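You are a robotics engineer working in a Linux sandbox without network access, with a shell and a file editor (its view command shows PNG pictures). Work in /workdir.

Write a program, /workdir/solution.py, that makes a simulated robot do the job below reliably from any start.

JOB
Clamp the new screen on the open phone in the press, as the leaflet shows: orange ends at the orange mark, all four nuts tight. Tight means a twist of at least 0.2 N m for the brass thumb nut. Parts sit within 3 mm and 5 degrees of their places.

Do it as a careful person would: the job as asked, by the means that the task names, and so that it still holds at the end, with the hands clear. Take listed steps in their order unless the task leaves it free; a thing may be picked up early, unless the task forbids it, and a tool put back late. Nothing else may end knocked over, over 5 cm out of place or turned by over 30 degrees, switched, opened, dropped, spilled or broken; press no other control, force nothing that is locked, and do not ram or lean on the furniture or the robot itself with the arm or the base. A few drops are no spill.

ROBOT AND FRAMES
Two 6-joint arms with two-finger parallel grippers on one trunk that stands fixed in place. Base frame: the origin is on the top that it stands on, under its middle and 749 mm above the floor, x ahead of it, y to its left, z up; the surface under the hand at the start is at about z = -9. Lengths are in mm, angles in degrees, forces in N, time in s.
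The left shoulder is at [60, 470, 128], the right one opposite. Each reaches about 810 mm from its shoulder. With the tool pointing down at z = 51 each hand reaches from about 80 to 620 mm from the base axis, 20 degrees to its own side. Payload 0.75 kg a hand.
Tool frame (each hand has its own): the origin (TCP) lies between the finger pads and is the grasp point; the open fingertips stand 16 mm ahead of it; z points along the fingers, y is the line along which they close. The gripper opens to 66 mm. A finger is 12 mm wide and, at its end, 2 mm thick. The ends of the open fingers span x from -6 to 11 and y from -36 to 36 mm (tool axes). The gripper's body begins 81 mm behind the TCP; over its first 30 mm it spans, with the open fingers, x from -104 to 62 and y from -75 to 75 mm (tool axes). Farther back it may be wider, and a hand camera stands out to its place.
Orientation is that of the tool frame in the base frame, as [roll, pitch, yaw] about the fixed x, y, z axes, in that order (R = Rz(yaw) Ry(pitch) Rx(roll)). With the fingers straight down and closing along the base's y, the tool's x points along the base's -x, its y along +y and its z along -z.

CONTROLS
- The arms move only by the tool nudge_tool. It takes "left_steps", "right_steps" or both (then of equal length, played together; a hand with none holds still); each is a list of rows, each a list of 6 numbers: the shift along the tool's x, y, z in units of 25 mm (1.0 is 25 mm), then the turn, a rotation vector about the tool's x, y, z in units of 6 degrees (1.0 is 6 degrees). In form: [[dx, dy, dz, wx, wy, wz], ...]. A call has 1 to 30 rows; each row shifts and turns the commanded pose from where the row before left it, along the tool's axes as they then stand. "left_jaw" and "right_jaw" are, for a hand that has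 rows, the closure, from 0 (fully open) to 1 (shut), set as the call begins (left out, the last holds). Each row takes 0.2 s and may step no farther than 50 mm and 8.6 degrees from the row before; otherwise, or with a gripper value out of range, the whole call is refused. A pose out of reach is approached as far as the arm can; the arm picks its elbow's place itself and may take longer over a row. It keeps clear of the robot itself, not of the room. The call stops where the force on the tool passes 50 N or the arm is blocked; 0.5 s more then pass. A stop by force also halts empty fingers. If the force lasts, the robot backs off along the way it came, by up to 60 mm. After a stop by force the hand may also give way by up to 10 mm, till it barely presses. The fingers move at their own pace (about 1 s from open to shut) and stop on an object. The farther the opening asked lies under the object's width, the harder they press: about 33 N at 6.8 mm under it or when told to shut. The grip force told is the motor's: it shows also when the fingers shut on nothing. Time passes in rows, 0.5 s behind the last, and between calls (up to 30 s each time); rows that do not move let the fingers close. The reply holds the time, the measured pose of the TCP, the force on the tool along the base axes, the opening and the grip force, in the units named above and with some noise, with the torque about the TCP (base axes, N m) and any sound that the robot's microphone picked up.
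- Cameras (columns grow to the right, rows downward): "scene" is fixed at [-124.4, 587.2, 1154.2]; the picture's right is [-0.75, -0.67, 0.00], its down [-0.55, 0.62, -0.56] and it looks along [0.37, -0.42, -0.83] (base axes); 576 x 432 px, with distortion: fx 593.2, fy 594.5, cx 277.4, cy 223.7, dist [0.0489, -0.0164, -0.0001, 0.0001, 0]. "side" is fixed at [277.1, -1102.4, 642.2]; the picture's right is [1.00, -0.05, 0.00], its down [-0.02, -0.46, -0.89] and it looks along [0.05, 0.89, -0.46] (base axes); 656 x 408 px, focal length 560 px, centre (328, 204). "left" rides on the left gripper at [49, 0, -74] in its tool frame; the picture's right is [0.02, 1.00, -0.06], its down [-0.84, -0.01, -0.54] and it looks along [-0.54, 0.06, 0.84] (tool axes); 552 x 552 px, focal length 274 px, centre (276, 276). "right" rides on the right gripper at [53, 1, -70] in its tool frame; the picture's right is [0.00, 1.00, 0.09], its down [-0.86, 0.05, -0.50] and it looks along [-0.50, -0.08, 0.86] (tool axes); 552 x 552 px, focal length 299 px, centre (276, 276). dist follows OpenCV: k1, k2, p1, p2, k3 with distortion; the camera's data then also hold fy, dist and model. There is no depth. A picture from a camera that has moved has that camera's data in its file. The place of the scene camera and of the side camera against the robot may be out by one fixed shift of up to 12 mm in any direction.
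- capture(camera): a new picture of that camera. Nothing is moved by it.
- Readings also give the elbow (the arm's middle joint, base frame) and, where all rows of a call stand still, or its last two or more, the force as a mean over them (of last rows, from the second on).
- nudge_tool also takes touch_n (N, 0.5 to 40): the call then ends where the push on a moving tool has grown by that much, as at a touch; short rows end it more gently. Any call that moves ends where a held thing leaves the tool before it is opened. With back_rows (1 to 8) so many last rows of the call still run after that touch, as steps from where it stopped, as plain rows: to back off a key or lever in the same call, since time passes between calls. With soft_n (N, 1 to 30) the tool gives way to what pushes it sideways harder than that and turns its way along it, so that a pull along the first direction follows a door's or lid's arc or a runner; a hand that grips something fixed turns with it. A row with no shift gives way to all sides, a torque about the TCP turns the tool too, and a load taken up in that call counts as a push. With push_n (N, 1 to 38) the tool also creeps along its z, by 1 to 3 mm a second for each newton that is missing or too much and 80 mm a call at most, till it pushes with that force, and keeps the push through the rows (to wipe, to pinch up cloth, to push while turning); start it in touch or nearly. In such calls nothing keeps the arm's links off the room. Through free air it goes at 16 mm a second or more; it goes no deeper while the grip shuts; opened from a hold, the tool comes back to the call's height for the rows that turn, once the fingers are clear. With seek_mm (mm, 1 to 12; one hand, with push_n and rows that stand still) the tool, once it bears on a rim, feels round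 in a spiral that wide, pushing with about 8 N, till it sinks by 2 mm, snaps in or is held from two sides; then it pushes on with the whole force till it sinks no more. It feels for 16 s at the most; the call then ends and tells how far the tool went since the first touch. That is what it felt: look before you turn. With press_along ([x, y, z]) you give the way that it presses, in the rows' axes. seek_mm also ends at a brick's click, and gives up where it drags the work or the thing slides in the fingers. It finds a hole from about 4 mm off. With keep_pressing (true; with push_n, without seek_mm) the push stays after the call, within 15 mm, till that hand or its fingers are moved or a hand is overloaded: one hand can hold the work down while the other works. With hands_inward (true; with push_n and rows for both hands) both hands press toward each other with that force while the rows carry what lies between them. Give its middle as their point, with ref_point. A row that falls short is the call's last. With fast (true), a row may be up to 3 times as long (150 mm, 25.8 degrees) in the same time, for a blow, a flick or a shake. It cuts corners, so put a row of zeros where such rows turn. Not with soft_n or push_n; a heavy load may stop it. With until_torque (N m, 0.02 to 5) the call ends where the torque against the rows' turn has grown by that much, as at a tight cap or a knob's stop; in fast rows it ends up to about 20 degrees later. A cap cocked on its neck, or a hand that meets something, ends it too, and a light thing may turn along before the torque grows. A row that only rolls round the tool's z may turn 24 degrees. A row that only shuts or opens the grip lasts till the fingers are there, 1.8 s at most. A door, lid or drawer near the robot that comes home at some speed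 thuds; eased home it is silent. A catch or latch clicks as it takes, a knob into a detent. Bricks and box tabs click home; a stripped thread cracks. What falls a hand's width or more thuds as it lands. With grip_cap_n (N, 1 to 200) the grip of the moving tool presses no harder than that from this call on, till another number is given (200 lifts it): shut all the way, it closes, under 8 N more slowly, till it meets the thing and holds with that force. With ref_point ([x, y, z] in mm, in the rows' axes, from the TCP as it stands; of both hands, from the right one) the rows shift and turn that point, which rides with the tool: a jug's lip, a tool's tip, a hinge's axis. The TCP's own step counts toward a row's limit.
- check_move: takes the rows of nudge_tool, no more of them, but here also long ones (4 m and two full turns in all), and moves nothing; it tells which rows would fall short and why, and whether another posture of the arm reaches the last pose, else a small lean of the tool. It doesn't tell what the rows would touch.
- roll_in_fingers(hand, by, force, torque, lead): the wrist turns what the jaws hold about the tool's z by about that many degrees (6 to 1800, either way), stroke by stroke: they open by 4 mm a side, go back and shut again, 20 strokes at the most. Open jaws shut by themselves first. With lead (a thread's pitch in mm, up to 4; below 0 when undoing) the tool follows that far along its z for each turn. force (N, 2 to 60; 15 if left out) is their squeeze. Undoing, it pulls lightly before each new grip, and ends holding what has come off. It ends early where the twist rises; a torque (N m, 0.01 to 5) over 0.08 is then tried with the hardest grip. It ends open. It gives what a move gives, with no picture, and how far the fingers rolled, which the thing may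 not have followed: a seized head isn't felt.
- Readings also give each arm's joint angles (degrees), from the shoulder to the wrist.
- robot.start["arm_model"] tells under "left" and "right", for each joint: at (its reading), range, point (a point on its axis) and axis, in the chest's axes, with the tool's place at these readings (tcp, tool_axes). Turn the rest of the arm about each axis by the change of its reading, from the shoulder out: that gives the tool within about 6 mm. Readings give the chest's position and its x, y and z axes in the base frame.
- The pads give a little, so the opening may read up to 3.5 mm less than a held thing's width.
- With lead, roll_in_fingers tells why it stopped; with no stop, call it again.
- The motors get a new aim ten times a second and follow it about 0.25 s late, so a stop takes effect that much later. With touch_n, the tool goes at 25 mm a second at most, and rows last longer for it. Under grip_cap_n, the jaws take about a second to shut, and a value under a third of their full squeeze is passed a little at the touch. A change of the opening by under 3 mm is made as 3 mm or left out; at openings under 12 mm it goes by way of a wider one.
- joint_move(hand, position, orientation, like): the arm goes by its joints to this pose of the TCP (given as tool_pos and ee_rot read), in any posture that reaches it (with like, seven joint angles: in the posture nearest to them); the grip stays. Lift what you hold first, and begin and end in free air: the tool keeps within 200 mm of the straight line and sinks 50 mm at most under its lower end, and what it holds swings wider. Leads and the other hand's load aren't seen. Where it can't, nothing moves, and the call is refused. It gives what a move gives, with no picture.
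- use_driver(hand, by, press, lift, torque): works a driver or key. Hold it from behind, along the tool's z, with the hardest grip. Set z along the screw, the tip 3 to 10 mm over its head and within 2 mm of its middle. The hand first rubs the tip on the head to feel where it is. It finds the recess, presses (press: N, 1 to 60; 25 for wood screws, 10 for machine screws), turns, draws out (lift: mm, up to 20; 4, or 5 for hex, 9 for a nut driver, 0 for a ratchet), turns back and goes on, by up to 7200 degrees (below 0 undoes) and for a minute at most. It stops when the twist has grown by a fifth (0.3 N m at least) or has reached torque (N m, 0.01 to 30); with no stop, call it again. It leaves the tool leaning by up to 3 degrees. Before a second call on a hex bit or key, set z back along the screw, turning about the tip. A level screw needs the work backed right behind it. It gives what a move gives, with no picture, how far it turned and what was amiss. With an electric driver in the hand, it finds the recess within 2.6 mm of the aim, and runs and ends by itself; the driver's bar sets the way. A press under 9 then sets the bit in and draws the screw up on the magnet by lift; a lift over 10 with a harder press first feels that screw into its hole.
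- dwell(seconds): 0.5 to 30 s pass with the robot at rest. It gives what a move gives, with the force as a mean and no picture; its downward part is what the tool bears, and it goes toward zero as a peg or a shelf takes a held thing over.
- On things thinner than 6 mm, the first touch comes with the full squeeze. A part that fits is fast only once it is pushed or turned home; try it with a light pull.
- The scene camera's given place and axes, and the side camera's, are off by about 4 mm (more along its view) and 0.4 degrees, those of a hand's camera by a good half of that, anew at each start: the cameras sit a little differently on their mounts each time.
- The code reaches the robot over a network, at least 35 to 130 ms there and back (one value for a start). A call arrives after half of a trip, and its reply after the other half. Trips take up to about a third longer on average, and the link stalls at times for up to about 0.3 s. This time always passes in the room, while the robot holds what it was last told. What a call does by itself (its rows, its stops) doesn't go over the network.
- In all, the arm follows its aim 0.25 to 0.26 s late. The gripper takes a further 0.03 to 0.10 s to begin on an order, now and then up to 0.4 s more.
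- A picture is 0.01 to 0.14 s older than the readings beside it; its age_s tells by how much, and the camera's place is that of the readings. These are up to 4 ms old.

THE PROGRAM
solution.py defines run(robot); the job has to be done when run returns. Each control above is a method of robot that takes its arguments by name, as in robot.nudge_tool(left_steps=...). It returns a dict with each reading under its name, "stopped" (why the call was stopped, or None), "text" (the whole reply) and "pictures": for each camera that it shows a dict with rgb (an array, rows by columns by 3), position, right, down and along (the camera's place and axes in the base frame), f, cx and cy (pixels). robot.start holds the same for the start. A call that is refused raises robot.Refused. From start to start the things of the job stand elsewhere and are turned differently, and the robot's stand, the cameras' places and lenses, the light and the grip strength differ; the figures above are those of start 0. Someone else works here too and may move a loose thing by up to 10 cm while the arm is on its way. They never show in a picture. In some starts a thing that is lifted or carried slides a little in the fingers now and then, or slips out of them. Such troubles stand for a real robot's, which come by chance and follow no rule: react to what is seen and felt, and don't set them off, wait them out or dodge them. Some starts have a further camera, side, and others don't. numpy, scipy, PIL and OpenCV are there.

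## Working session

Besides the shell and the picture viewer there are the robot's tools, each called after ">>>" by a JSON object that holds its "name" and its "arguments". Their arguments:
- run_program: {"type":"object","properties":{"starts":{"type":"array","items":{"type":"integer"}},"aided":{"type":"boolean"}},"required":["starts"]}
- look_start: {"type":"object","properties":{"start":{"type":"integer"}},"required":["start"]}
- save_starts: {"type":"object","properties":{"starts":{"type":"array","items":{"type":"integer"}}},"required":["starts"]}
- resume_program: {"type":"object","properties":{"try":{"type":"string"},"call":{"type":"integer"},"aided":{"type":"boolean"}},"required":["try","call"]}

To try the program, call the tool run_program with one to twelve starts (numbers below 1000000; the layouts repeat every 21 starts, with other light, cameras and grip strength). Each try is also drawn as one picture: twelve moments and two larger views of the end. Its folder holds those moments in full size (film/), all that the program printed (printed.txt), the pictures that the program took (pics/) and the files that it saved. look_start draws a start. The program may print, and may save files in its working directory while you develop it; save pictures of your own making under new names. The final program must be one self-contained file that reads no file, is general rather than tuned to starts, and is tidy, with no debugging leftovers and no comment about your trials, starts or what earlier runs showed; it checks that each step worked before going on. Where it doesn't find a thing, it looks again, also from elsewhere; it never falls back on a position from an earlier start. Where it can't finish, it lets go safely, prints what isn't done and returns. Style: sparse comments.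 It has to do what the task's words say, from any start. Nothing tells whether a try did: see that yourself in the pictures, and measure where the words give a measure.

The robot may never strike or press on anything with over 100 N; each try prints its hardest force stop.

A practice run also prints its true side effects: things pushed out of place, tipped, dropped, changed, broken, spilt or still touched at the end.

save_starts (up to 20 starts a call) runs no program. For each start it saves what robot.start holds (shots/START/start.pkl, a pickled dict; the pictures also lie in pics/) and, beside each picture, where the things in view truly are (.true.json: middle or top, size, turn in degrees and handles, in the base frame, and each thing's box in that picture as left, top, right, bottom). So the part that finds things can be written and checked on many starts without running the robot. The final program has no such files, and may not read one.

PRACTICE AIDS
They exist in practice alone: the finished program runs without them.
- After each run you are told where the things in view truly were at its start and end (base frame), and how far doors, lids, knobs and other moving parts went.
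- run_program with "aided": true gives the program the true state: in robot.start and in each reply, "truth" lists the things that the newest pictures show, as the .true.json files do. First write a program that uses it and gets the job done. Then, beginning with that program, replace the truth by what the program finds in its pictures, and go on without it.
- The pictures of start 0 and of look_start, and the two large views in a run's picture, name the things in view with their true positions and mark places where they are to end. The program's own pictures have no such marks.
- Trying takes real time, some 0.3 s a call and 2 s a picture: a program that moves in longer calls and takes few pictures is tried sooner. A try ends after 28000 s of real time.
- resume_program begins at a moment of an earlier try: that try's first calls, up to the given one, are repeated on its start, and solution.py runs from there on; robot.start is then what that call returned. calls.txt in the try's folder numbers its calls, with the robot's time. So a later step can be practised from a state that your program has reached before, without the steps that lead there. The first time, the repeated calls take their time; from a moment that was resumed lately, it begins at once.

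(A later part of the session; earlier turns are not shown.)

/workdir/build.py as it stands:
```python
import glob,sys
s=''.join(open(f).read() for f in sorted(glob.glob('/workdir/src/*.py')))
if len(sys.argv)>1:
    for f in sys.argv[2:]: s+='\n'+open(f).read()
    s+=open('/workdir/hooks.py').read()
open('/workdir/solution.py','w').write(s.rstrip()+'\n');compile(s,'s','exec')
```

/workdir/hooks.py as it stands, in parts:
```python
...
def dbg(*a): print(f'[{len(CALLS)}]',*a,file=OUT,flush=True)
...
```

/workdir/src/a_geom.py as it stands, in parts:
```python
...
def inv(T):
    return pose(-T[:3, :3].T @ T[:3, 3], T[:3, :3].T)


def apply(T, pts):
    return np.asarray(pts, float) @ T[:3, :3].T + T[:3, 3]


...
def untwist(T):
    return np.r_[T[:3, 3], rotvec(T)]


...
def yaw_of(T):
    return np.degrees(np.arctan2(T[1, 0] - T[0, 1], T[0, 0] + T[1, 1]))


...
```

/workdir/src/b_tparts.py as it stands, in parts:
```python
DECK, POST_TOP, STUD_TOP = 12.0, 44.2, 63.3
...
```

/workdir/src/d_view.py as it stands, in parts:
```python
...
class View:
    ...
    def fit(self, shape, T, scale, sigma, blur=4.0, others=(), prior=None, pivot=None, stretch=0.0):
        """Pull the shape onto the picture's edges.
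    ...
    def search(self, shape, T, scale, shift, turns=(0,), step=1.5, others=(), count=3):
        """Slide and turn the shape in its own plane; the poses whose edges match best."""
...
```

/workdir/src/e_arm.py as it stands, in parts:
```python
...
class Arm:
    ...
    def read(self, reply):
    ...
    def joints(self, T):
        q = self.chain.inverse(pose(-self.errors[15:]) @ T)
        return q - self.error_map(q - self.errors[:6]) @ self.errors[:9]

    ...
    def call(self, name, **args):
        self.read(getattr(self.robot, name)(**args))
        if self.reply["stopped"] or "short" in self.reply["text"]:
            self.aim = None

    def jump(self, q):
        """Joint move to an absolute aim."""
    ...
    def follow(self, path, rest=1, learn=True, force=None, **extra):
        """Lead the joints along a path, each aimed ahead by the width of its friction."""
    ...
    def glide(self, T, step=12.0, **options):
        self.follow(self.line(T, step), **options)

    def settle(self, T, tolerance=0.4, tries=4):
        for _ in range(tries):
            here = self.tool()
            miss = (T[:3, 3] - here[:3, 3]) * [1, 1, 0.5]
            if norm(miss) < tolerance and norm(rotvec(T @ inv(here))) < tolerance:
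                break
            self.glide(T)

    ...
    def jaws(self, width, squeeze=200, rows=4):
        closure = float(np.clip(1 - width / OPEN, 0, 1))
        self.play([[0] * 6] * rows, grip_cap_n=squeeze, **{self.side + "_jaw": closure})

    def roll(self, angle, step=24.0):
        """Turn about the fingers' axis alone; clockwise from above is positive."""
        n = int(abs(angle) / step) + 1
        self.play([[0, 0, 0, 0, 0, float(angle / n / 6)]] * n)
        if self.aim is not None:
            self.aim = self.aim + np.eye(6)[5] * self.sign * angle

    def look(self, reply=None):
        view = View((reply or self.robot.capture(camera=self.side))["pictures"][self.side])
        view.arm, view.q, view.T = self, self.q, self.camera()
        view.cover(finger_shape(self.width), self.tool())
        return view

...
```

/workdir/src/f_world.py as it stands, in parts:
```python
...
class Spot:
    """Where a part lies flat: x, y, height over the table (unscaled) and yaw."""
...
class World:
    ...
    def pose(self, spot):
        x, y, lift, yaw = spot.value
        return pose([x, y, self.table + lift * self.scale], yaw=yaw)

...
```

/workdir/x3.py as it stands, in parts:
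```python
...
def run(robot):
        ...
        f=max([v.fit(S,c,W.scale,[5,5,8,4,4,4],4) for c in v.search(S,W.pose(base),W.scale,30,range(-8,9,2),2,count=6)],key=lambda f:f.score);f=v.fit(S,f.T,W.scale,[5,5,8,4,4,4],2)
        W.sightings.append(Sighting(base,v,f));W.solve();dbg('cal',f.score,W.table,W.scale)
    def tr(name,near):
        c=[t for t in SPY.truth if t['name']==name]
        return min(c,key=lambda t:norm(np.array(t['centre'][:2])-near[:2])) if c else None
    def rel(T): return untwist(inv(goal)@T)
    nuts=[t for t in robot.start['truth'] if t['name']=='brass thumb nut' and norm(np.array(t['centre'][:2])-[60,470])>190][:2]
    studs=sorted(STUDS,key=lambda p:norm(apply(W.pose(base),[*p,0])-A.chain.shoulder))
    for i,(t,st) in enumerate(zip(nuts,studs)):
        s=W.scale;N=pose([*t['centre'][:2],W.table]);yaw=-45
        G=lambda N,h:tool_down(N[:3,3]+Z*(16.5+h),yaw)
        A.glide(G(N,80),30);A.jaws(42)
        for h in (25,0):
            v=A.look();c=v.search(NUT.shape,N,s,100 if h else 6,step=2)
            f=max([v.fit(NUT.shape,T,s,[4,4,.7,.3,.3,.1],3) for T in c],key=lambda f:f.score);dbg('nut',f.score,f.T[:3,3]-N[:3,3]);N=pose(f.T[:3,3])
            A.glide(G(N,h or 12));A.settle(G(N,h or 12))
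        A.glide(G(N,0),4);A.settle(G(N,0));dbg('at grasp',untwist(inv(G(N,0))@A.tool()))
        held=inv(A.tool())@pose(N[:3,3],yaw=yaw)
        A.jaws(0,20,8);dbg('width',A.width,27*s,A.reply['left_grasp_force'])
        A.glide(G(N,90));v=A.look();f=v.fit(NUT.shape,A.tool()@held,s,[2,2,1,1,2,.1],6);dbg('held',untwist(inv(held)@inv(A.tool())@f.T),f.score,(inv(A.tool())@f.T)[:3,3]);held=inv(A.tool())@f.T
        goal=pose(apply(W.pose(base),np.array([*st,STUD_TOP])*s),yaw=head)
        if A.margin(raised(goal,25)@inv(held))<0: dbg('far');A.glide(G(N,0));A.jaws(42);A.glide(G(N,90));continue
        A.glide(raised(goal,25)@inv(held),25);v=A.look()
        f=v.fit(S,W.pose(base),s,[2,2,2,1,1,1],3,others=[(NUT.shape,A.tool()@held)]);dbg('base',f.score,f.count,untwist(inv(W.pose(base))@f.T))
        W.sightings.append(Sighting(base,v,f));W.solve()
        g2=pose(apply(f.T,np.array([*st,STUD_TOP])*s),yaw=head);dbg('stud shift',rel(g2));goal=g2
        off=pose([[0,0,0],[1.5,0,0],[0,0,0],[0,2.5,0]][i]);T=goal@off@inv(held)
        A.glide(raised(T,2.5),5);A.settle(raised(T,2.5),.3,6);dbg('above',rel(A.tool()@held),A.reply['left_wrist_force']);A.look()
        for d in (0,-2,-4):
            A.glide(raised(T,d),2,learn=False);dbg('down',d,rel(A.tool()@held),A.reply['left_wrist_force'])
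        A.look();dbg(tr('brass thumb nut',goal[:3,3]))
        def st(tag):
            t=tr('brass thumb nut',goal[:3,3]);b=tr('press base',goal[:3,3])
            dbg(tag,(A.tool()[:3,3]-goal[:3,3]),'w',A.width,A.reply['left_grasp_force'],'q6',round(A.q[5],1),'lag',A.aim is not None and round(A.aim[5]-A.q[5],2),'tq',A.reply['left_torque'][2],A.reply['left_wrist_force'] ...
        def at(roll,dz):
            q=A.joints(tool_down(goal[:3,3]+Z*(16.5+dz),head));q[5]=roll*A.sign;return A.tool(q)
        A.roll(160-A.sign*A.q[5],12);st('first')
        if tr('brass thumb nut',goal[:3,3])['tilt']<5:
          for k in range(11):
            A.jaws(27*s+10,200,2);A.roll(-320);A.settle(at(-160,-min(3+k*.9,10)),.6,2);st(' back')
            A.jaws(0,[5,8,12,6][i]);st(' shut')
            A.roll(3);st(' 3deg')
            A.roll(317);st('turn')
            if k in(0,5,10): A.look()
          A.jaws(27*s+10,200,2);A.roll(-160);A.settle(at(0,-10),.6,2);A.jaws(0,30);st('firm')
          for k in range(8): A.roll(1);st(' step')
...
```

View /workdir/v/a.png

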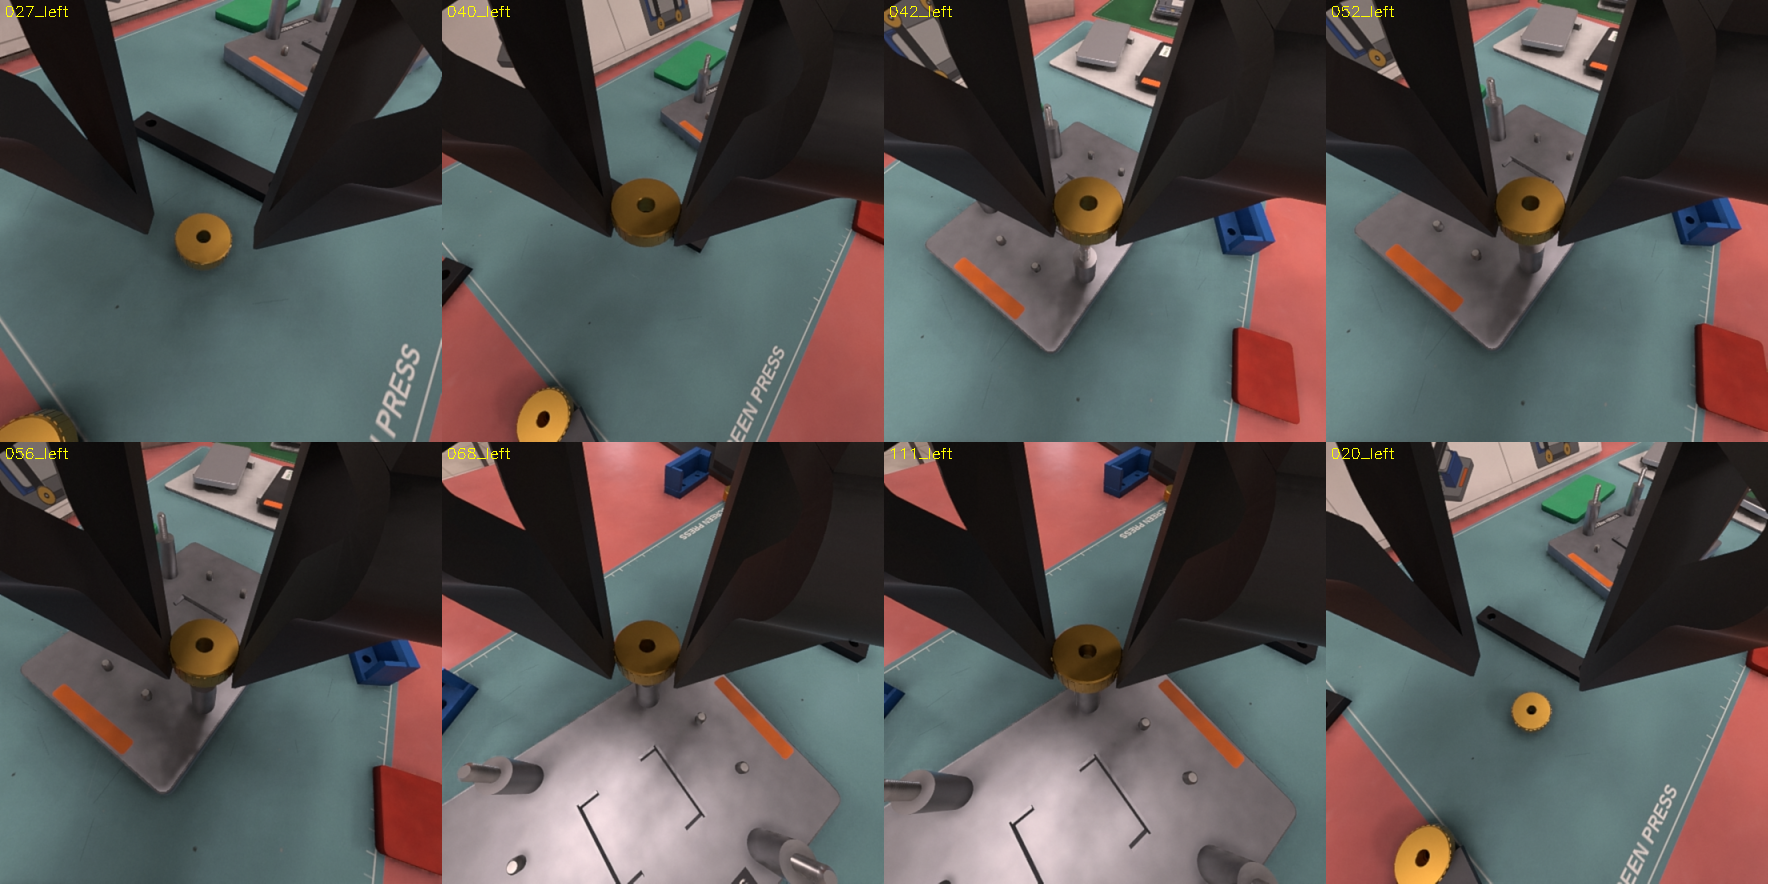

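```bash
cd /workdir && python3 - <<'EOF'
p='/workdir/src/e_arm.py';s=open(p).read()
s=s.replace("def roll(self, angle, step=24.0):","def roll(self, angle, step=24.0, **extra):").replace("float(angle / n / 6)]] * n)","float(angle / n / 6)]] * n, **extra)")
open(p,'w').write(s)
s=open('x3.py').read()
a=s.index("        if tr('brass thumb nut',goal[:3,3])['tilt']<5:");b=s.index("        A.jaws(42)\n        A.glide(raised")
s=s[:a]+'''        for k in range(4):
            A.jaws(27*s+10,200,2);A.roll(-320);A.settle(at(-160,-min(3.5+k*.9,10)),.8,2)
            A.jaws(0,20);A.roll(320,until_torque=.15);st('turn')
        rate=[3,8,16][i]
        for k in range(12):
            if A.sign*A.q[5]>100: A.jaws(27*s+10,200,2);A.roll(-160-A.sign*A.q[5]);A.settle(at(-160,-8),.8,2);A.jaws(0,20)
            A.roll(min(rate*29,160-A.sign*A.q[5]),rate,until_torque=.15);st('slow')
            if A.aim is None: break
        A.call('dwell',seconds=1);st('dwell');A.look()
        A.call('nudge_tool',left_steps=[[0]*6]*2,left_jaw=.4);st('open')
        A.jump(A.q);st('sync');A.roll(-A.sign*A.q[5]);v=A.look()
        f=max([v.fit(S,c,W.scale,[5,5,1,.5,.5,4],4) for c in v.search(S,W.pose(base),W.scale,20,range(-12,13,2),2,count=6)],key=lambda f:f.score)
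        dbg('base now',f.score,untwist(inv(W.pose(base))@f.T));base=Spot(*f.T[:2,3],0,yaw_of(f.T));goal=pose(apply(W.pose(base),np.array([*stud,STUD_TOP])*s),yaw=head)
        A.settle(at(0,-8.5),.6,3);A.jaws(0,200);st('firm')
        for k in range(10): A.roll(1);st(' step')
'''+s[b:]
s=s.replace("[:2]\n    studs","[:3]\n    studs").replace("(t,st) in","(t,stud) in").replace("[*st,","[*stud,").replace("[[0,0,0],[1.5,0,0],[0,0,0],[0,2.5,0]][i]","[0,0,0]")
open('x3.py','w').write(s)
EOF
python3 build.py dev x3.py
```

```text
(no output)
```

>>> {"name": "run_program", "arguments": {"starts": [1,14], "aided": true}}

```text
start 1: the program ran to its end; ended at 419 s after 217 calls; force stops 0; side effects: none; picture: runs/014_start1/film.png
truly, at the start (base frame, mm): press base middle [293.0, 77.0, 25.0], turned 93.0 degrees; blue end nest middle [183.0, -7.0, 8.0], turned -144.0 degrees; blue end nest middle [28.0, 316.0, 8.0], turned -161.0 degrees; red bed block middle [122.0, 88.0, -2.0], turned -69.0 degrees; open phone body middle [259.0, -181.0, 9.0], turned -90.0 degrees; new screen middle [342.0, -173.0, 7.0], turned 106.0 degrees; green rubber pad middle [417.0, 55.0, -2.0], turned -73.0 degrees; pressure plate middle [441.0, -162.0, 9.0], turned 115.0 degrees; black cross bar middle [252.0, 252.0, -2.0], turned -70.0 degrees; black cross bar middle [266.0, 438.0, -2.0], turned 32.0 degrees; brass thumb nut middle [205.0, 290.0, 1.0], turned 82.0 degrees; brass thumb nut middle [89.0, 340.0, 1.0], turned 159.0 degrees; brass thumb nut middle [358.0, 288.0, 1.0], turned 173.0 degrees; brass thumb nut middle [175.0, 377.0, 1.0], turned -23.0 degrees; green main board middle [401.0, -454.0, 7.0], turned -67.0 degrees; brown link board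 middle [326.0, -439.0, 5.0], turned -67.0 degrees
truly, at the end (base frame, mm): press base middle [301.0, 75.0, 25.0], turned 88.0 degrees; blue end nest middle [183.0, -7.0, 8.0], turned -144.0 degrees; blue end nest middle [28.0, 316.0, 8.0], turned -161.0 degrees; red bed block middle [122.0, 88.0, -2.0], turned -69.0 degrees; open phone body middle [259.0, -181.0, 9.0], turned -90.0 degrees; new screen middle [342.0, -173.0, 7.0], turned 106.0 degrees; green rubber pad middle [417.0, 55.0, -2.0], turned -73.0 degrees; pressure plate middle [441.0, -162.0, 9.0], turned 115.0 degrees; black cross bar middle [252.0, 252.0, -2.0], turned -70.0 degrees; black cross bar middle [266.0, 438.0, -2.0], turned 32.0 degrees; brass thumb nut middle [257.0, 114.0, 54.0], turned -178.0 degrees; brass thumb nut middle [89.0, 340.0, 1.0], turned 159.0 degrees; brass thumb nut middle [348.0, 110.0, 54.0], turned -87.0 degrees; brass thumb nut middle [175.0, 377.0, 1.0], turned -23.0 degrees; leaflet middle [570.0, 145.0, 129.0], turned -78.0 degrees; white sim reader middle [295.0, -494.0, 6.0], turned -67.0 degrees

start 14: the program ran to its end; ended at 470 s after 275 calls; force stops 0; side effects: none; picture: runs/014_start14/film.png
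truly, at the start (base frame, mm): press base middle [334.0, 92.0, 26.0], turned -94.0 degrees; blue end nest middle [441.0, 352.0, 7.0], turned -172.0 degrees; blue end nest middle [252.0, 208.0, 7.0], turned 138.0 degrees; red bed block middle [396.0, 254.0, -4.0], turned -143.0 degrees; open phone body middle [469.0, -176.0, 7.0], turned -82.0 degrees; new screen middle [370.0, -187.0, 4.0], turned -94.0 degrees; green rubber pad middle [463.0, 73.0, -4.0], turned -83.0 degrees; pressure plate middle [275.0, -181.0, 6.0], turned -85.0 degrees; black cross bar middle [128.0, 117.0, -4.0], turned -143.0 degrees; black cross bar middle [178.0, -4.0, -4.0], turned -94.0 degrees; brass thumb nut middle [101.0, 248.0, -1.0], turned -173.0 degrees; brass thumb nut middle [101.0, 348.0, -1.0], turned -163.0 degrees; brass thumb nut middle [357.0, 300.0, -1.0], turned 132.0 degrees; brass thumb nut middle [265.0, 379.0, -1.0], turned -107.0 degrees; ribbed rest middle [369.0, -190.0, -3.0], turned -98.0 degrees; leaflet middle [613.0, 59.0, 121.0], turned -87.0 degrees
truly, at the end (base frame, mm): press base middle [333.0, 94.0, 26.0], turned -94.0 degrees; blue end nest middle [441.0, 352.0, 7.0], turned -172.0 degrees; blue end nest middle [252.0, 208.0, 7.0], turned 138.0 degrees; red bed block middle [396.0, 254.0, -4.0], turned -143.0 degrees; open phone body middle [469.0, -176.0, 7.0], turned -82.0 degrees; new screen middle [370.0, -187.0, 4.0], turned -94.0 degrees; green rubber pad middle [463.0, 73.0, -4.0], turned -83.0 degrees; pressure plate middle [275.0, -181.0, 6.0], turned -85.0 degrees; black cross bar middle [128.0, 117.0, -4.0], turned -143.0 degrees; black cross bar middle [178.0, -4.0, -4.0], turned -94.0 degrees; brass thumb nut middle [285.0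, 139.0, 59.0], turned -171.0 degrees; brass thumb nut middle [101.0, 348.0, -1.0], turned -163.0 degrees; brass thumb nut middle [386.0, 132.0, 59.0], turned 139.0 degrees; brass thumb nut middle [279.0, 57.0, 59.0], turned -107.0 degrees; white sim reader middle [265.0, -468.0, 4.0], turned -93.0 degrees; brown link board middle [322.0, -429.0, 3.0], turned -93.0 degrees
```

```bash
cd /workdir && for k in 1 14; do grep -E 'turn|slow|dwell|open|sync|firm|step|reply|now|first|Err' runs/014_start$k/out.txt | sed 's/\.0\b//g' | cut -c1-170 | head -$((k==1?52:48)); done
```

```text
[50] first [-0.19 -0.49 12.61] w 24.7 18.9 q6 -159.4 lag -0.46 tq 0.07 [1, 1.5, 7.6] nut -88 0 [53, 66] base [293, 77, 25] 93 78.8
[56] turn [ 0.19 -0.95 14.61] w 25.2 18.3 q6 -159.6 lag -0.61 tq 0.08 [-1, -0.4, -1.4] nut -49 0 [52, 65] base [293, 77, 25] 93 92
[61] turn [-0.01 -0.52 10.56] w 25 17.7 q6 -158.9 lag -0.71 tq 0.08 [0.9, 1.3, 1.2] nut -4 0 [51, 64] base [293, 77, 25] 93 104
[67] turn [-0.13 -0.92 12.27] w 24.7 19.7 q6 -159.5 lag -0.16 tq 0.06 [1.4, -2.1, 0] nut 34 0 [50, 64] base [293, 77, 25] 93 117.8
[73] turn [-0.44 -0.42 11.75] w 25.2 18.3 q6 -158.8 lag -0.73 tq 0.1 [1.3, -1.3, -3.1] nut 74 0 [49, 63] base [293, 77, 25] 93 130
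[79] slow [ 1.23 -0.12  9.79] w 24.7 19.2 q6 73.1 lag -0.48 tq 0.07 [1.6, -6.3, 0.7] nut -7 0 [49, 63] base [293, 78, 25] 93 146.9
[80] slow [-0.06 -1.32  9.64] w 24.7 19.2 q6 -14.2 lag -0.18 tq 0.02 [2.4, -7.2, -0.3] nut -94 0 [49, 62] base [292, 78, 25] 92 153.5
[81] slow [-1.68 -0.04  9.51] w 24.7 18.6 q6 -101 lag -0.37 tq 0.12 [0.7, -7, 0.5] nut 180 0 [48, 62] base [292, 78, 25] 92 160.1
[87] slow [-0.92 -0.02  7.43] w 25.2 17.2 q6 73.6 lag -0.14 tq 0.08 [-2.7, 4.5, -0.1] nut 93 0 [48, 62] base [292, 78, 25] 92 176.1
[88] slow [-0.44  0.41  7.41] w 25 20.3 q6 -13 lag -0.53 tq 0.12 [-0.5, 3.6, 0.1] nut 5 0 [48, 62] base [292, 78, 25] 92 182.7
[89] slow [-0.15  0.    7.2 ] w 25 18.9 q6 -100.2 lag -0.34 tq 0.03 [0.9, 1.4, 2.6] nut -83 0 [48, 61] base [292, 78, 25] 92 189.4
[95] slow [1.07 0.46 6.2 ] w 25.2 18.5 q6 72.9 lag -0.26 tq 0.11 [0.5, -3.2, -0.9] nut -164 0 [48, 61] base [292, 78, 25] 92 208.2
[96] slow [-2.12  8.05  4.44] w 22.6 18.2 q6 -14.3 lag -0.03 tq 0.02 [-4.2, 6.8, 8.9] nut -173 0 [48, 61] base [292, 78, 25] 92 218.1
[97]   reply nudge_tool stopped in row 16 (left hand): the held thing left the tool; the commanded pose is now the measured one ['stopped in row 16 (left hand): the held 
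[97] slow [ 8.49 16.1   3.92] w 0 25.1 q6 -58.2 lag False tq -0.05 [-0.7, 0.1, 0] nut -173 0 [48, 61] base [292, 77, 25] 93 224.5
[98] dwell [ 8.59 16.19  3.92] w 0 25.8 q6 -58.2 lag False tq -0.05 [0.1, 0.8, 0.2] nut -173 0 [48, 61] base [292, 77, 25] 93 226.1
[100] open [ 8.59 16.19  3.92] w 40.1 0.1 q6 -58.2 lag False tq 0.02 [0.2, 1.1, -0.7] nut -173 0 [48, 61] base [292, 77, 25] 93 227.8
[101] sync [ 7.38 16.7   3.71] w 40.1 0 q6 -58.2 lag 0.07 tq 0 [-0.9, 1.3, -1.4] nut -173 0 [48, 61] base [292, 77, 25] 93 228.7
[103] base now 0.5939077266110686 [-0.67  1.31  0.96  0.   -0.11 -0.04]
[107] firm [ 0.24 -0.01  8.5 ] w 24.5 32.6 q6 0 lag 0.08 tq 0.01 [1.1, -2.1, 2] nut -171 0 [48, 61] base [292, 77, 25] 93 235.8
[108]  step [ 0.24 -0.01  8.5 ] w 24.5 33.3 q6 -0.1 lag -0.82 tq 0.12 [-1.2, -1.2, 1.5] nut -171 0 [48, 61] base [292, 77, 25] 93 236.6
[109]  step [ 0.24 -0.02  8.5 ] w 24.5 33.2 q6 -1.1 lag -0.82 tq 0.17 [-0.9, -2.2, 2.8] nut -172 0 [48, 61] base [292, 77, 25] 93 237.4
[110]  step [ 0.24 -0.02  8.5 ] w 24.2 32.8 q6 -2 lag -0.93 tq 0.18 [-1, -1.4, 3.4] nut -173 0 [48, 61] base [292, 77, 25] 93 238.2
[111]  step [ 0.23 -0.01  8.5 ] w 24.2 33.3 q6 -3 lag -0.93 tq 0.24 [-1.3, -1.3, 1.6] nut -173 0 [48, 61] base [292, 77, 25] 93 239
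[112]  step [ 0.23 -0.01  8.5 ] w 24.2 32.6 q6 -3.8 lag -1.11 tq 0.22 [-1, -1.2, 2.2] nut -173 0 [48, 61] base [292, 77, 25] 93 239.8
[113]  step [ 0.23 -0.11  8.51] w 24.2 33.1 q6 -4.5 lag -1.42 tq 0.25 [-1.4, -2.2, 3] nut -173 0 [48, 61] base [292, 77, 25] 93 240.6
[114]  step [ 0.24 -0.41  8.51] w 24.2 32.3 q6 -5.8 lag -1.13 tq 0.31 [-1.1, -2.1, 4.6] nut -173 0 [48, 61] base [292, 77, 25] 93 241.4
[115]  step [ 0.25 -0.42  8.52] w 24.5 33.1 q6 -6.5 lag -1.43 tq 0.36 [-0.5, -3.6, 7.8] nut -173 0 [48, 61] base [292, 77, 25] 93 242.2
[116]  step [ 0.15 -0.22  8.5 ] w 24.5 33.6 q6 -7.8 lag -1.13 tq 0.36 [-2, 1.3, 4.6] nut -173 0 [48, 61] base [292, 77, 25] 93 243
[117]  step [ 0.14 -0.12  8.4 ] w 24.5 32.9 q6 -8.2 lag -1.72 tq 0.43 [0.1, -2.9, 5.8] nut -173 0 [48, 61] base [292, 77, 25] 93 243.8
[152] first [ 1.34 -0.83 13.73] w 24.7 19 q6 -159.7 lag -0.61 tq 0.07 [1.1, -0.8, 1.1] nut 13 0 [53, 66] base [292, 77, 25] 93 292.4
[158] turn [ 0.32 -0.38 10.95] w 25.2 17.2 q6 -159.4 lag -0.85 tq 0.1 [-2.8, 2.4, -0.1] nut 52 0 [52, 65] base [292, 77, 25] 93 305.1
[164] turn [ 0.33 -0.36 12.57] w 24.7 19.4 q6 -158.9 lag -0.89 tq 0.07 [4.1, -4.6, -0.1] nut 102 0 [51, 65] base [292, 77, 25] 93 318.3
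[170] turn [ 0.25  0.04 10.08] w 25.2 17.4 q6 -159.6 lag -0.67 tq 0.1 [2.1, -2.6, -0.1] nut 140 0 [50, 64] base [292, 77, 25] 93 331.1
[176] turn [-0.54  1.04 10.16] w 24.7 18.4 q6 -159.8 lag -0.64 tq 0.08 [2.5, -3.6, -0.3] nut -169 0 [49, 63] base [292, 78, 25] 94 343.5
[182] slow [0.07 0.54 7.97] w 25.2 17.9 q6 -71.6 lag -0.64 tq 0.09 [3.1, -4.7, -0.5] nut -42 0 [49, 62] base [292, 78, 25] 94 359.3
[183] slow [-0.05  0.46  7.86] w 25.2 17.3 q6 -159.8 lag -0.84 tq 0.11 [1.2, -2.3, 0.1] nut -131 0 [48, 62] base [292, 78, 25] 94 362.3
[188] slow [0.56 1.12 7.94] w 25.2 17.3 q6 -71.4 lag -0.64 tq 0.1 [-2.8, 2.8, 0.4] nut 2 0 [48, 61] base [292, 78, 25] 94 377.5
[189] slow [ 1.16 -0.07  7.74] w 24.7 18.6 q6 -159.7 lag -0.98 tq 0.15 [-2.9, 2.2, -1] nut -79 0 [48, 61] base [292, 78, 25] 94 380.5
[195]   reply nudge_tool stopped in row 12 (left hand): the held thing left the tool; the commanded pose is now the measured one ['stopped in row 12 (left hand): the held
[195] slow [-14.92  -8.54   6.7 ] w 0 26.3 q6 73.9 lag False tq -0.06 [-1.2, 1.1, 0] nut -71 0 [48, 61] base [294, 78, 25] 92 395.4
[196] dwell [-15.03  -8.44   6.7 ] w 0 25.5 q6 73.9 lag False tq -0.02 [-2.1, 1.1, 0.2] nut -71 0 [48, 61] base [294, 78, 25] 92 397
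[198] open [-14.52  -8.74   6.6 ] w 40.1 0 q6 73.9 lag False tq -0.01 [0.8, -0.8, 0.4] nut -71 0 [48, 61] base [294, 78, 25] 92 398.7
[199] sync [-14.52  -8.74   6.6 ] w 40.1 0 q6 73.9 lag 0.01 tq 0 [0.8, -0.8, 0] nut -71 0 [48, 61] base [294, 78, 25] 92 399.5
[201] base now 0.5700952349976339 [-1.53 -6.26  0.28 -0.1  -0.24 -3.47]
[205] firm [0.39 0.5  8.01] w 24 33 q6 -0.1 lag -0.26 tq -0.01 [3.3, -3.1, 0.3] nut -87 0 [48, 61] base [301, 75, 25] 88 407
[206]  step [0.37 0.61 8.01] w 24 33.3 q6 -0.8 lag -0.56 tq 0.19 [2.6, -0.7, 0] nut -87 0 [48, 61] base [301, 75, 25] 88 407.8
[207]  step [0.28 0.9  8.  ] w 24 33.4 q6 -1.9 lag -0.46 tq 0.25 [3.2, -1.7, -0.8] nut -87 0 [48, 61] base [301, 75, 25] 88 408.6
[208]  step [0.27 1.32 8.09] w 23.8 32.7 q6 -3 lag -0.38 tq 0.1 [4.4, -4.4, -0.6] nut -87 0 [48, 61] base [301, 75, 25] 88 409.4
[209]  step [0.27 1.5  8.09] w 23.5 33.8 q6 -3.6 lag -0.73 tq 0.11 [4, -4.5, 0.3] nut -87 0 [48, 61] base [301, 75, 25] 88 410.2
[210]  step [0.27 1.71 8.09] w 23.5 33.3 q6 -4.8 lag -0.53 tq 0.16 [3, -2.2, 1] nut -87 0 [48, 61] base [301, 75, 25] 88 411
[211]  step [0.36 1.82 7.88] w 23.5 32.7 q6 -5.6 lag -0.75 tq 0.12 [1.7, 0.4, -0.5] nut -87 0 [48, 61] base [301, 75, 25] 88 411.8
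[49] first [ 0.63 -1.04 13.65] w 28.1 19.7 q6 -159.4 lag -0.49 tq 0.04 [2, -1.5, 1.1] nut 18 0 [56, 71] base [334, 92, 26] -94 76.4
[55] turn [ 0.2  -0.52 12.48] w 28.3 19 q6 -159.5 lag -0.7 tq 0.1 [1.2, -2, -1.4] nut 59 0 [55, 70] base [334, 92, 26] -94 90
[60] turn [-0.27 -0.34 10.75] w 27.5 17.7 q6 -159.1 lag -0.58 tq 0.1 [3.8, -3.9, 0.1] nut 100 0 [54, 69] base [334, 93, 26] -94 102.3
[65] turn [ 0.93 -1.13 11.49] w 28.3 18.1 q6 -158.8 lag -1 tq 0.11 [-1.7, 0.5, 0] nut 140 0 [53, 68] base [334, 93, 26] -94 113.4
[70] turn [-0.36 -0.33  9.16] w 28.3 17.7 q6 -159 lag -0.73 tq 0.05 [2.9, -3.1, -0.1] nut -179 0 [52, 67] base [334, 93, 26] -94 125.5
[75] slow [ 0.83 -0.27  8.26] w 27.5 17.8 q6 74 lag -0.66 tq 0.1 [-2, 0.8, 1.1] nut 95 0 [52, 67] base [334, 93, 26] -94 143.7
[76] slow [ 0.33 -0.85  8.07] w 27.5 18.2 q6 -13.1 lag -0.55 tq 0.1 [-1.8, 0.7, -0.7] nut 7 0 [52, 67] base [334, 93, 26] -94 150.3
[77] slow [-0.17 -0.65  7.78] w 27.5 18 q6 -100.2 lag -0.47 tq 0.14 [-1.9, 2.5, 0] nut -80 0 [51, 67] base [334, 93, 26] -94 157
[83]   reply nudge_tool stopped in row 30 (left hand): the torque grew by the amount asked; the commanded pose is now the measured one ['stopped in row 30 (left hand): th
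[83] slow [-0.05 -0.55  8.37] w 28.3 18.8 q6 74.4 lag False tq 0.02 [-0.9, 0.2, 0.5] nut -166 0 [51, 66] base [334, 93, 26] -94 174.3
[84] dwell [-0.05 -0.54  8.36] w 28.3 18.3 q6 74.4 lag False tq -0.03 [-0.2, 1, 1.1] nut -166 0 [51, 66] base [334, 93, 26] -94 175.9
[86] open [0.05 0.26 8.38] w 39.3 0.1 q6 74.5 lag False tq -0.08 [-0.2, 0.5, -0.1] nut -166 0 [51, 66] base [334, 93, 26] -94 177.1
[87] sync [ 0.05 -0.04  8.38] w 39.3 0.1 q6 74.5 lag 0.26 tq 0 [0.1, -0.5, 0.2] nut -166 0 [51, 66] base [334, 93, 26] -94 177.9
[89] base now 0.5859476001742537 [-0.33 -0.4  -0.05  0.31  0.15 -0.54]
[91] firm [-0.19  0.07  7.59] w 27.7 33.1 q6 0.5 lag -0.49 tq 0.02 [2.8, -5.2, 0.3] nut -166 0 [51, 66] base [334, 93, 26] -94 182.3
[92]  step [-0.29  0.26  7.59] w 27.5 32.7 q6 -0.3 lag -0.66 tq 0.12 [1.6, -3.1, 0.2] nut -166 0 [51, 66] base [334, 93, 26] -94 183.1
[93]  step [-0.3   0.37  7.69] w 27.5 33.3 q6 -1.1 lag -0.88 tq 0.2 [2.2, -3.4, -0.1] nut -166 0 [51, 66] base [334, 93, 26] -94 183.8
[94]  step [-0.4   0.56  7.69] w 27.5 32.9 q6 -2.2 lag -0.8 tq 0.18 [0.4, -2.2, 1] nut -166 0 [51, 66] base [334, 93, 26] -94 184.6
[95]  step [-0.4   0.56  7.69] w 27.5 33.3 q6 -3.4 lag -0.57 tq 0.19 [1, -3.4, 1] nut -167 0 [51, 66] base [334, 93, 26] -94 185.3
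[96]  step [-0.49  0.47  7.79] w 27.3 32.9 q6 -4.2 lag -0.77 tq 0.23 [2.2, -4.6, 0.1] nut -168 0 [51, 66] base [334, 93, 26] -94 186.1
[97]  step [-0.5   0.47  7.79] w 27.3 33 q6 -5.3 lag -0.69 tq 0.23 [0.4, -2.5, -0.1] nut -168 0 [51, 66] base [334, 93, 26] -94 186.9
[98]  step [-0.41  0.46  7.79] w 27.3 33.6 q6 -6.5 lag -0.47 tq 0.22 [0.3, -2.5, 0.5] nut -170 0 [51, 66] base [334, 93, 26] -94 187.7
[99]  step [-0.41  0.47  7.79] w 27.3 32.6 q6 -7.2 lag -0.81 tq 0.24 [2.1, -3.9, 0] nut -170 0 [51, 66] base [334, 93, 26] -94 188.4
[100]  step [-0.41  0.56  7.78] w 27.3 32.4 q6 -8.4 lag -0.56 tq 0.19 [0.7, -2.6, 0.2] nut -171 0 [51, 66] base [334, 93, 26] -94 189.2
[101]  step [-0.5   0.75  7.78] w 27.3 32.5 q6 -9.6 lag -0.4 tq 0.31 [0.6, -2.5, -0.6] nut -171 0 [51, 66] base [334, 93, 26] -94 190
[134] first [ 0.34  0.2  13.9 ] w 28.3 18.1 q6 -159.2 lag -0.69 tq 0.12 [2.9, -4.7, -8.9] nut -23 0 [56, 71] base [334, 93, 26] -94 233.5
[139] turn [ 0.35  0.39 13.56] w 27.7 17.4 q6 -158.6 lag -0.94 tq 0.03 [-5, 4.4, 0.5] nut 19 0 [55, 70] base [334, 93, 26] -93 245.8
[145] turn [-0.17  0.79 11.83] w 28.1 18.7 q6 -159 lag -0.96 tq 0.09 [1.1, -2.1, 0.4] nut 59 0 [54, 69] base [334, 93, 26] -93 257.9
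[151] turn [-0.33  0.68 10.54] w 28.3 19 q6 -159.8 lag -0.73 tq 0.06 [5.1, -5.2, -0.1] nut 99 0 [53, 68] base [334, 93, 26] -93 269.9
[156] turn [0.06 0.58 9.76] w 27.5 18.3 q6 -159 lag -0.74 tq 0.07 [-3.8, 2.4, 0.9] nut 140 0 [52, 67] base [334, 93, 26] -93 281
[161] slow [-0.23  2.08  8.44] w 28.1 16.9 q6 -71 lag -0.84 tq 0.12 [1.3, -0.1, -1.3] nut -92 0 [52, 67] base [334, 93, 26] -93 296.3
[162] slow [0.46 0.67 8.42] w 28.1 16.8 q6 -160.2 lag -0.68 tq 0.09 [1.8, -2.4, -3.1] nut 179 0 [51, 67] base [334, 94, 26] -93 299.2
[168]   reply nudge_tool stopped in row 7 (left hand): the torque grew by the amount asked; the commanded pose is now the measured one ['stopped in row 7 (left hand): the
[168] slow [-0.85  1.17  7.93] w 27.5 18.9 q6 112.3 lag False tq -0.32 [0, -0.2, -0.1] nut 143 0 [51, 66] base [334, 94, 26] -93 311.1
[169] dwell [-0.85  1.17  7.93] w 27.5 19.1 q6 112.3 lag False tq -0.29 [1.3, -0.6, -0.5] nut 143 0 [51, 66] base [334, 94, 26] -93 312.6
[171] open [-0.75  1.07  7.93] w 39.7 0.2 q6 112.6 lag False tq -0.04 [0.4, 0.6, -0.9] nut 142 0 [51, 66] base [334, 94, 26] -93 313.9
[172] sync [-1.14  1.46  7.94] w 39.7 0.1 q6 112.6 lag -0.13 tq 0.03 [-0.5, 1.2, -0.7] nut 142 0 [51, 66] base [334, 94, 26] -93 314.6
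[174] base now 0.6296671445240967 [-1.05 -0.96  0.31 -0.05  0.14  0.2 ]
[178] firm [-0.32  0.09  8.37] w 27.9 33.1 q6 0 lag 0.04 tq -0.08 [-2.1, 2.6, 0.6] nut 143 0 [51, 66] base [334, 94, 26] -93 321.6
[179]  step [-0.3   0.07  8.38] w 27.9 33.3 q6 -0.2 lag -0.76 tq 0.26 [-1.4, 2.9, 0] nut 142 0 [51, 66] base [334, 94, 26] -93 322.4
[180]  step [-0.4   0.18  8.37] w 27.9 33 q6 -1.1 lag -0.9 tq 0.31 [-1.9, 2.8, 0.2] nut 142 0 [51, 66] base [334, 94, 26] -93 323.2
[181]  step [-0.2  -0.02  8.38] w 27.7 33.2 q6 -2 lag -0.97 tq 0.26 [2, -0.2, 0] nut 142 0 [51, 66] base [334, 94, 26] -93 324
[182]  step [-0.3   0.18  8.37] w 27.5 32.7 q6 -3.4 lag -0.51 tq 0.09 [-1.3, 2.6, -0.1] nut 142 0 [51, 66] base [334, 94, 26] -93 324.7
[183]  step [-0.31  0.28  8.38] w 27.5 32.6 q6 -3.9 lag -1.06 tq 0.24 [-2.4, 2.6, 0] nut 142 0 [51, 66] base [334, 94, 26] -93 325.5
[184]  step [-0.11  0.08  8.47] w 27.3 32.7 q6 -5.3 lag -0.66 tq 0.21 [-0.4, 0.5, -0.5] nut 142 0 [51, 66] base [334, 94, 26] -93 326.3
[185]  step [-0.2   0.18  8.38] w 27.3 32.6 q6 -6.1 lag -0.9 tq 0.31 [-1.9, 2.1, -0.1] nut 142 0 [51, 66] base [334, 94, 26] -93 327.1
[186]  step [-0.3   0.17  8.38] w 27.3 32.7 q6 -6.9 lag -1.06 tq 0.3 [-1.1, 2.4, 0.1] nut 141 0 [51, 66] base [334, 94, 26] -93 327.8
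[187]  step [-0.3   0.17  8.37] w 27.3 33.1 q6 -8 lag -1 tq 0.31 [-1.8, 2.2, 0.2] nut 140 0 [51, 66] base [334, 94, 26] -93 328.6
```

```bash
cd /workdir && python3 - <<'EOF'
s=open('x3.py').read()
a=s.index("        rate=[3,8,16][i]");b=s.index("        A.jaws(42)\n        A.glide(raised")
s=s[:a]+'''        ex=4.5;ee=lambda r,dz:at(r,dz)@pose([-ex,0,0])
        for k in range(40):
            if A.sign*A.q[5]>135: A.jaws(27*s+10,200,2);A.roll(-160-A.sign*A.q[5]);A.settle(ee(-160,-8.5),.8,2);A.jaws(0,200)
            A.follow([A.joints(ee(A.sign*A.q[5]+d,-8.5)) for d in(6,12,18,24)],rest=4,learn=False);st('slow')
            if A.aim is None or A.reply['left_torque'][2]>.2: break
        for ex,dz in((4.5,-8.5),(2,-8.5),(7,-8.5),(4,-15)):
            A.jaws(27*s+10,200,2);A.roll(-A.sign*A.q[5]);A.settle(ee(0,dz),.6,3);A.jaws(0,200);st('firm');log=[]
            for k in range(12):
                A.follow([A.joints(ee(2.5*k+2.5,dz))],rest=4,learn=False);log.append([A.reply['left_torque'][2],A.width,tr('brass thumb nut',goal[:3,3])['yaw']])
            dbg('step',ex,dz,*np.array(log).T[:2],np.array(log)[:,2].astype(int));st('step')
        A.jaws(42);v=A.look()
        f=max([v.fit(S,c,W.scale,[5,5,1,.5,.5,4],4) for c in v.search(S,W.pose(base),W.scale,20,range(-12,13,2),2,count=6)],key=lambda f:f.score)
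        dbg('base now',f.score,untwist(inv(W.pose(base))@f.T));base=Spot(*f.T[:2,3],0,yaw_of(f.T))
'''+s[b:]
s=s.replace("[:3]\n    studs","[:1]\n    studs")
open('x3.py','w').write(s)
EOF
python3 build.py dev x3.py
```

```text
(no output)
```

>>> {"name": "run_program", "arguments": {"starts": [1,14,8], "aided": true}}

```text
start 1: the program ran to its end; ended at 330 s after 184 calls; force stops 0; side effects: none; picture: runs/015_start1/film.png
truly, at the start (base frame, mm): press base middle [293.0, 77.0, 25.0], turned 93.0 degrees; blue end nest middle [183.0, -7.0, 8.0], turned -144.0 degrees; blue end nest middle [28.0, 316.0, 8.0], turned -161.0 degrees; red bed block middle [122.0, 88.0, -2.0], turned -69.0 degrees; open phone body middle [259.0, -181.0, 9.0], turned -90.0 degrees; new screen middle [342.0, -173.0, 7.0], turned 106.0 degrees; green rubber pad middle [417.0, 55.0, -2.0], turned -73.0 degrees; pressure plate middle [441.0, -162.0, 9.0], turned 115.0 degrees; black cross bar middle [252.0, 252.0, -2.0], turned -70.0 degrees; black cross bar middle [266.0, 438.0, -2.0], turned 32.0 degrees; brass thumb nut middle [205.0, 290.0, 1.0], turned 82.0 degrees; brass thumb nut middle [89.0, 340.0, 1.0], turned 159.0 degrees; brass thumb nut middle [358.0, 288.0, 1.0], turned 173.0 degrees; brass thumb nut middle [175.0, 377.0, 1.0], turned -23.0 degrees; green main board middle [401.0, -454.0, 7.0], turned -67.0 degrees; brown link board middle [326.0, -439.0, 5.0], turned -67.0 degrees
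truly, at the end (base frame, mm): press base middle [292.0, 78.0, 25.0], turned 92.0 degrees; blue end nest middle [183.0, -7.0, 8.0], turned -144.0 degrees; blue end nest middle [28.0, 316.0, 8.0], turned -161.0 degrees; red bed block middle [122.0, 88.0, -2.0], turned -69.0 degrees; open phone body middle [259.0, -181.0, 9.0], turned -90.0 degrees; new screen middle [342.0, -173.0, 7.0], turned 106.0 degrees; green rubber pad middle [417.0, 55.0, -2.0], turned -73.0 degrees; pressure plate middle [441.0, -162.0, 9.0], turned 115.0 degrees; black cross bar middle [252.0, 252.0, -2.0], turned -70.0 degrees; black cross bar middle [266.0, 438.0, -2.0], turned 32.0 degrees; brass thumb nut middle [245.0, 114.0, 54.0], turned 162.0 degrees; brass thumb nut middle [89.0, 340.0, 1.0], turned 159.0 degrees; brass thumb nut middle [358.0, 288.0, 1.0], turned 173.0 degrees; brass thumb nut middle [175.0, 377.0, 1.0], turned -23.0 degrees; white sim reader middle [295.0, -494.0, 6.0], turned -67.0 degrees; brown link board middle [326.0, -439.0, 5.0], turned -67.0 degrees

start 14: the program ran to its end; ended at 287 s after 159 calls; force stops 0; side effects: none; picture: runs/015_start14/film.png
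truly, at the start (base frame, mm): press base middle [334.0, 92.0, 26.0], turned -94.0 degrees; blue end nest middle [441.0, 352.0, 7.0], turned -172.0 degrees; blue end nest middle [252.0, 208.0, 7.0], turned 138.0 degrees; red bed block middle [396.0, 254.0, -4.0], turned -143.0 degrees; open phone body middle [469.0, -176.0, 7.0], turned -82.0 degrees; new screen middle [370.0, -187.0, 4.0], turned -94.0 degrees; green rubber pad middle [463.0, 73.0, -4.0], turned -83.0 degrees; pressure plate middle [275.0, -181.0, 6.0], turned -85.0 degrees; black cross bar middle [128.0, 117.0, -4.0], turned -143.0 degrees; black cross bar middle [178.0, -4.0, -4.0], turned -94.0 degrees; brass thumb nut middle [101.0, 248.0, -1.0], turned -173.0 degrees; brass thumb nut middle [101.0, 348.0, -1.0], turned -163.0 degrees; brass thumb nut middle [357.0, 300.0, -1.0], turned 132.0 degrees; brass thumb nut middle [265.0, 379.0, -1.0], turned -107.0 degrees; ribbed rest middle [369.0, -190.0, -3.0], turned -98.0 degrees; leaflet middle [613.0, 59.0, 121.0], turned -87.0 degrees
truly, at the end (base frame, mm): press base middle [332.0, 95.0, 26.0], turned -95.0 degrees; blue end nest middle [441.0, 352.0, 7.0], turned -172.0 degrees; blue end nest middle [252.0, 208.0, 7.0], turned 138.0 degrees; red bed block middle [396.0, 254.0, -4.0], turned -143.0 degrees; open phone body middle [469.0, -176.0, 7.0], turned -82.0 degrees; new screen middle [370.0, -187.0, 4.0], turned -94.0 degrees; green rubber pad middle [463.0, 73.0, -4.0], turned -83.0 degrees; pressure plate middle [275.0, -181.0, 6.0], turned -85.0 degrees; black cross bar middle [128.0, 117.0, -4.0], turned -143.0 degrees; black cross bar middle [178.0, -4.0, -4.0], turned -94.0 degrees; brass thumb nut middle [285.0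, 141.0, 59.0], turned -172.0 degrees; brass thumb nut middle [101.0, 348.0, -1.0], turned -163.0 degrees; brass thumb nut middle [357.0, 300.0, -1.0], turned 132.0 degrees; brass thumb nut middle [265.0, 379.0, -1.0], turned -107.0 degrees; white sim reader middle [265.0, -468.0, 4.0], turned -93.0 degrees; brown link board middle [322.0, -429.0, 3.0], turned -93.0 degrees

start 8: the program ran to its end; ended at 324 s after 174 calls; force stops 0; side effects: none; picture: runs/015_start8/film.png
truly, at the start (base frame, mm): press base middle [280.0, 91.0, 25.0], turned -81.0 degrees; blue end nest middle [351.0, 365.0, 8.0], turned -29.0 degrees; blue end nest middle [439.0, 348.0, 8.0], turned -131.0 degrees; red bed block middle [406.0, 258.0, -2.0], turned -120.0 degrees; open phone body middle [237.0, -162.0, 8.0], turned -88.0 degrees; new screen middle [325.0, -176.0, 5.0], turned 82.0 degrees; green rubber pad middle [403.0, 69.0, -2.0], turned -96.0 degrees; pressure plate middle [423.0, -182.0, 7.0], turned -96.0 degrees; black cross bar middle [132.0, -11.0, -2.0], turned -41.0 degrees; black cross bar middle [36.0, 296.0, -2.0], turned -119.0 degrees; brass thumb nut middle [228.0, 319.0, 1.0], turned -72.0 degrees; brass thumb nut middle [173.0, 353.0, 1.0], turned -76.0 degrees; brass thumb nut middle [205.0, 249.0, 1.0], turned -155.0 degrees; brass thumb nut middle [236.0, 418.0, 1.0], turned 21.0 degrees; green main board middle [375.0, -453.0, 8.0], turned -95.0 degrees; phone frame middle [455.0, -415.0, 11.0], turned -95.0 degrees
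truly, at the end (base frame, mm): press base middle [279.0, 94.0, 25.0], turned -84.0 degrees; blue end nest middle [351.0, 365.0, 8.0], turned -29.0 degrees; blue end nest middle [439.0, 348.0, 8.0], turned -131.0 degrees; red bed block middle [406.0, 258.0, -2.0], turned -120.0 degrees; open phone body middle [237.0, -162.0, 8.0], turned -88.0 degrees; new screen middle [325.0, -176.0, 5.0], turned 82.0 degrees; green rubber pad middle [403.0, 69.0, -2.0], turned -96.0 degrees; pressure plate middle [423.0, -182.0, 7.0], turned -96.0 degrees; black cross bar middle [132.0, -11.0, -2.0], turned -41.0 degrees; black cross bar middle [36.0, 296.0, -2.0], turned -119.0 degrees; brass thumb nut middle [228.0, 319.0, 1.0], turned -72.0 degrees; brass thumb nut middle [173.0, 353.0, 1.0], turned -76.0 degrees; brass thumb nut middle [230.0, 126.0, 55.0], turned 106.0 degrees; brass thumb nut middle [236.0, 418.0, 1.0], turned 21.0 degrees; white sim reader middle [256.0, -437.0, 7.0], turned -95.0 degrees; brown link board middle [313.0, -402.0, 6.0], turned -95.0 degrees
```

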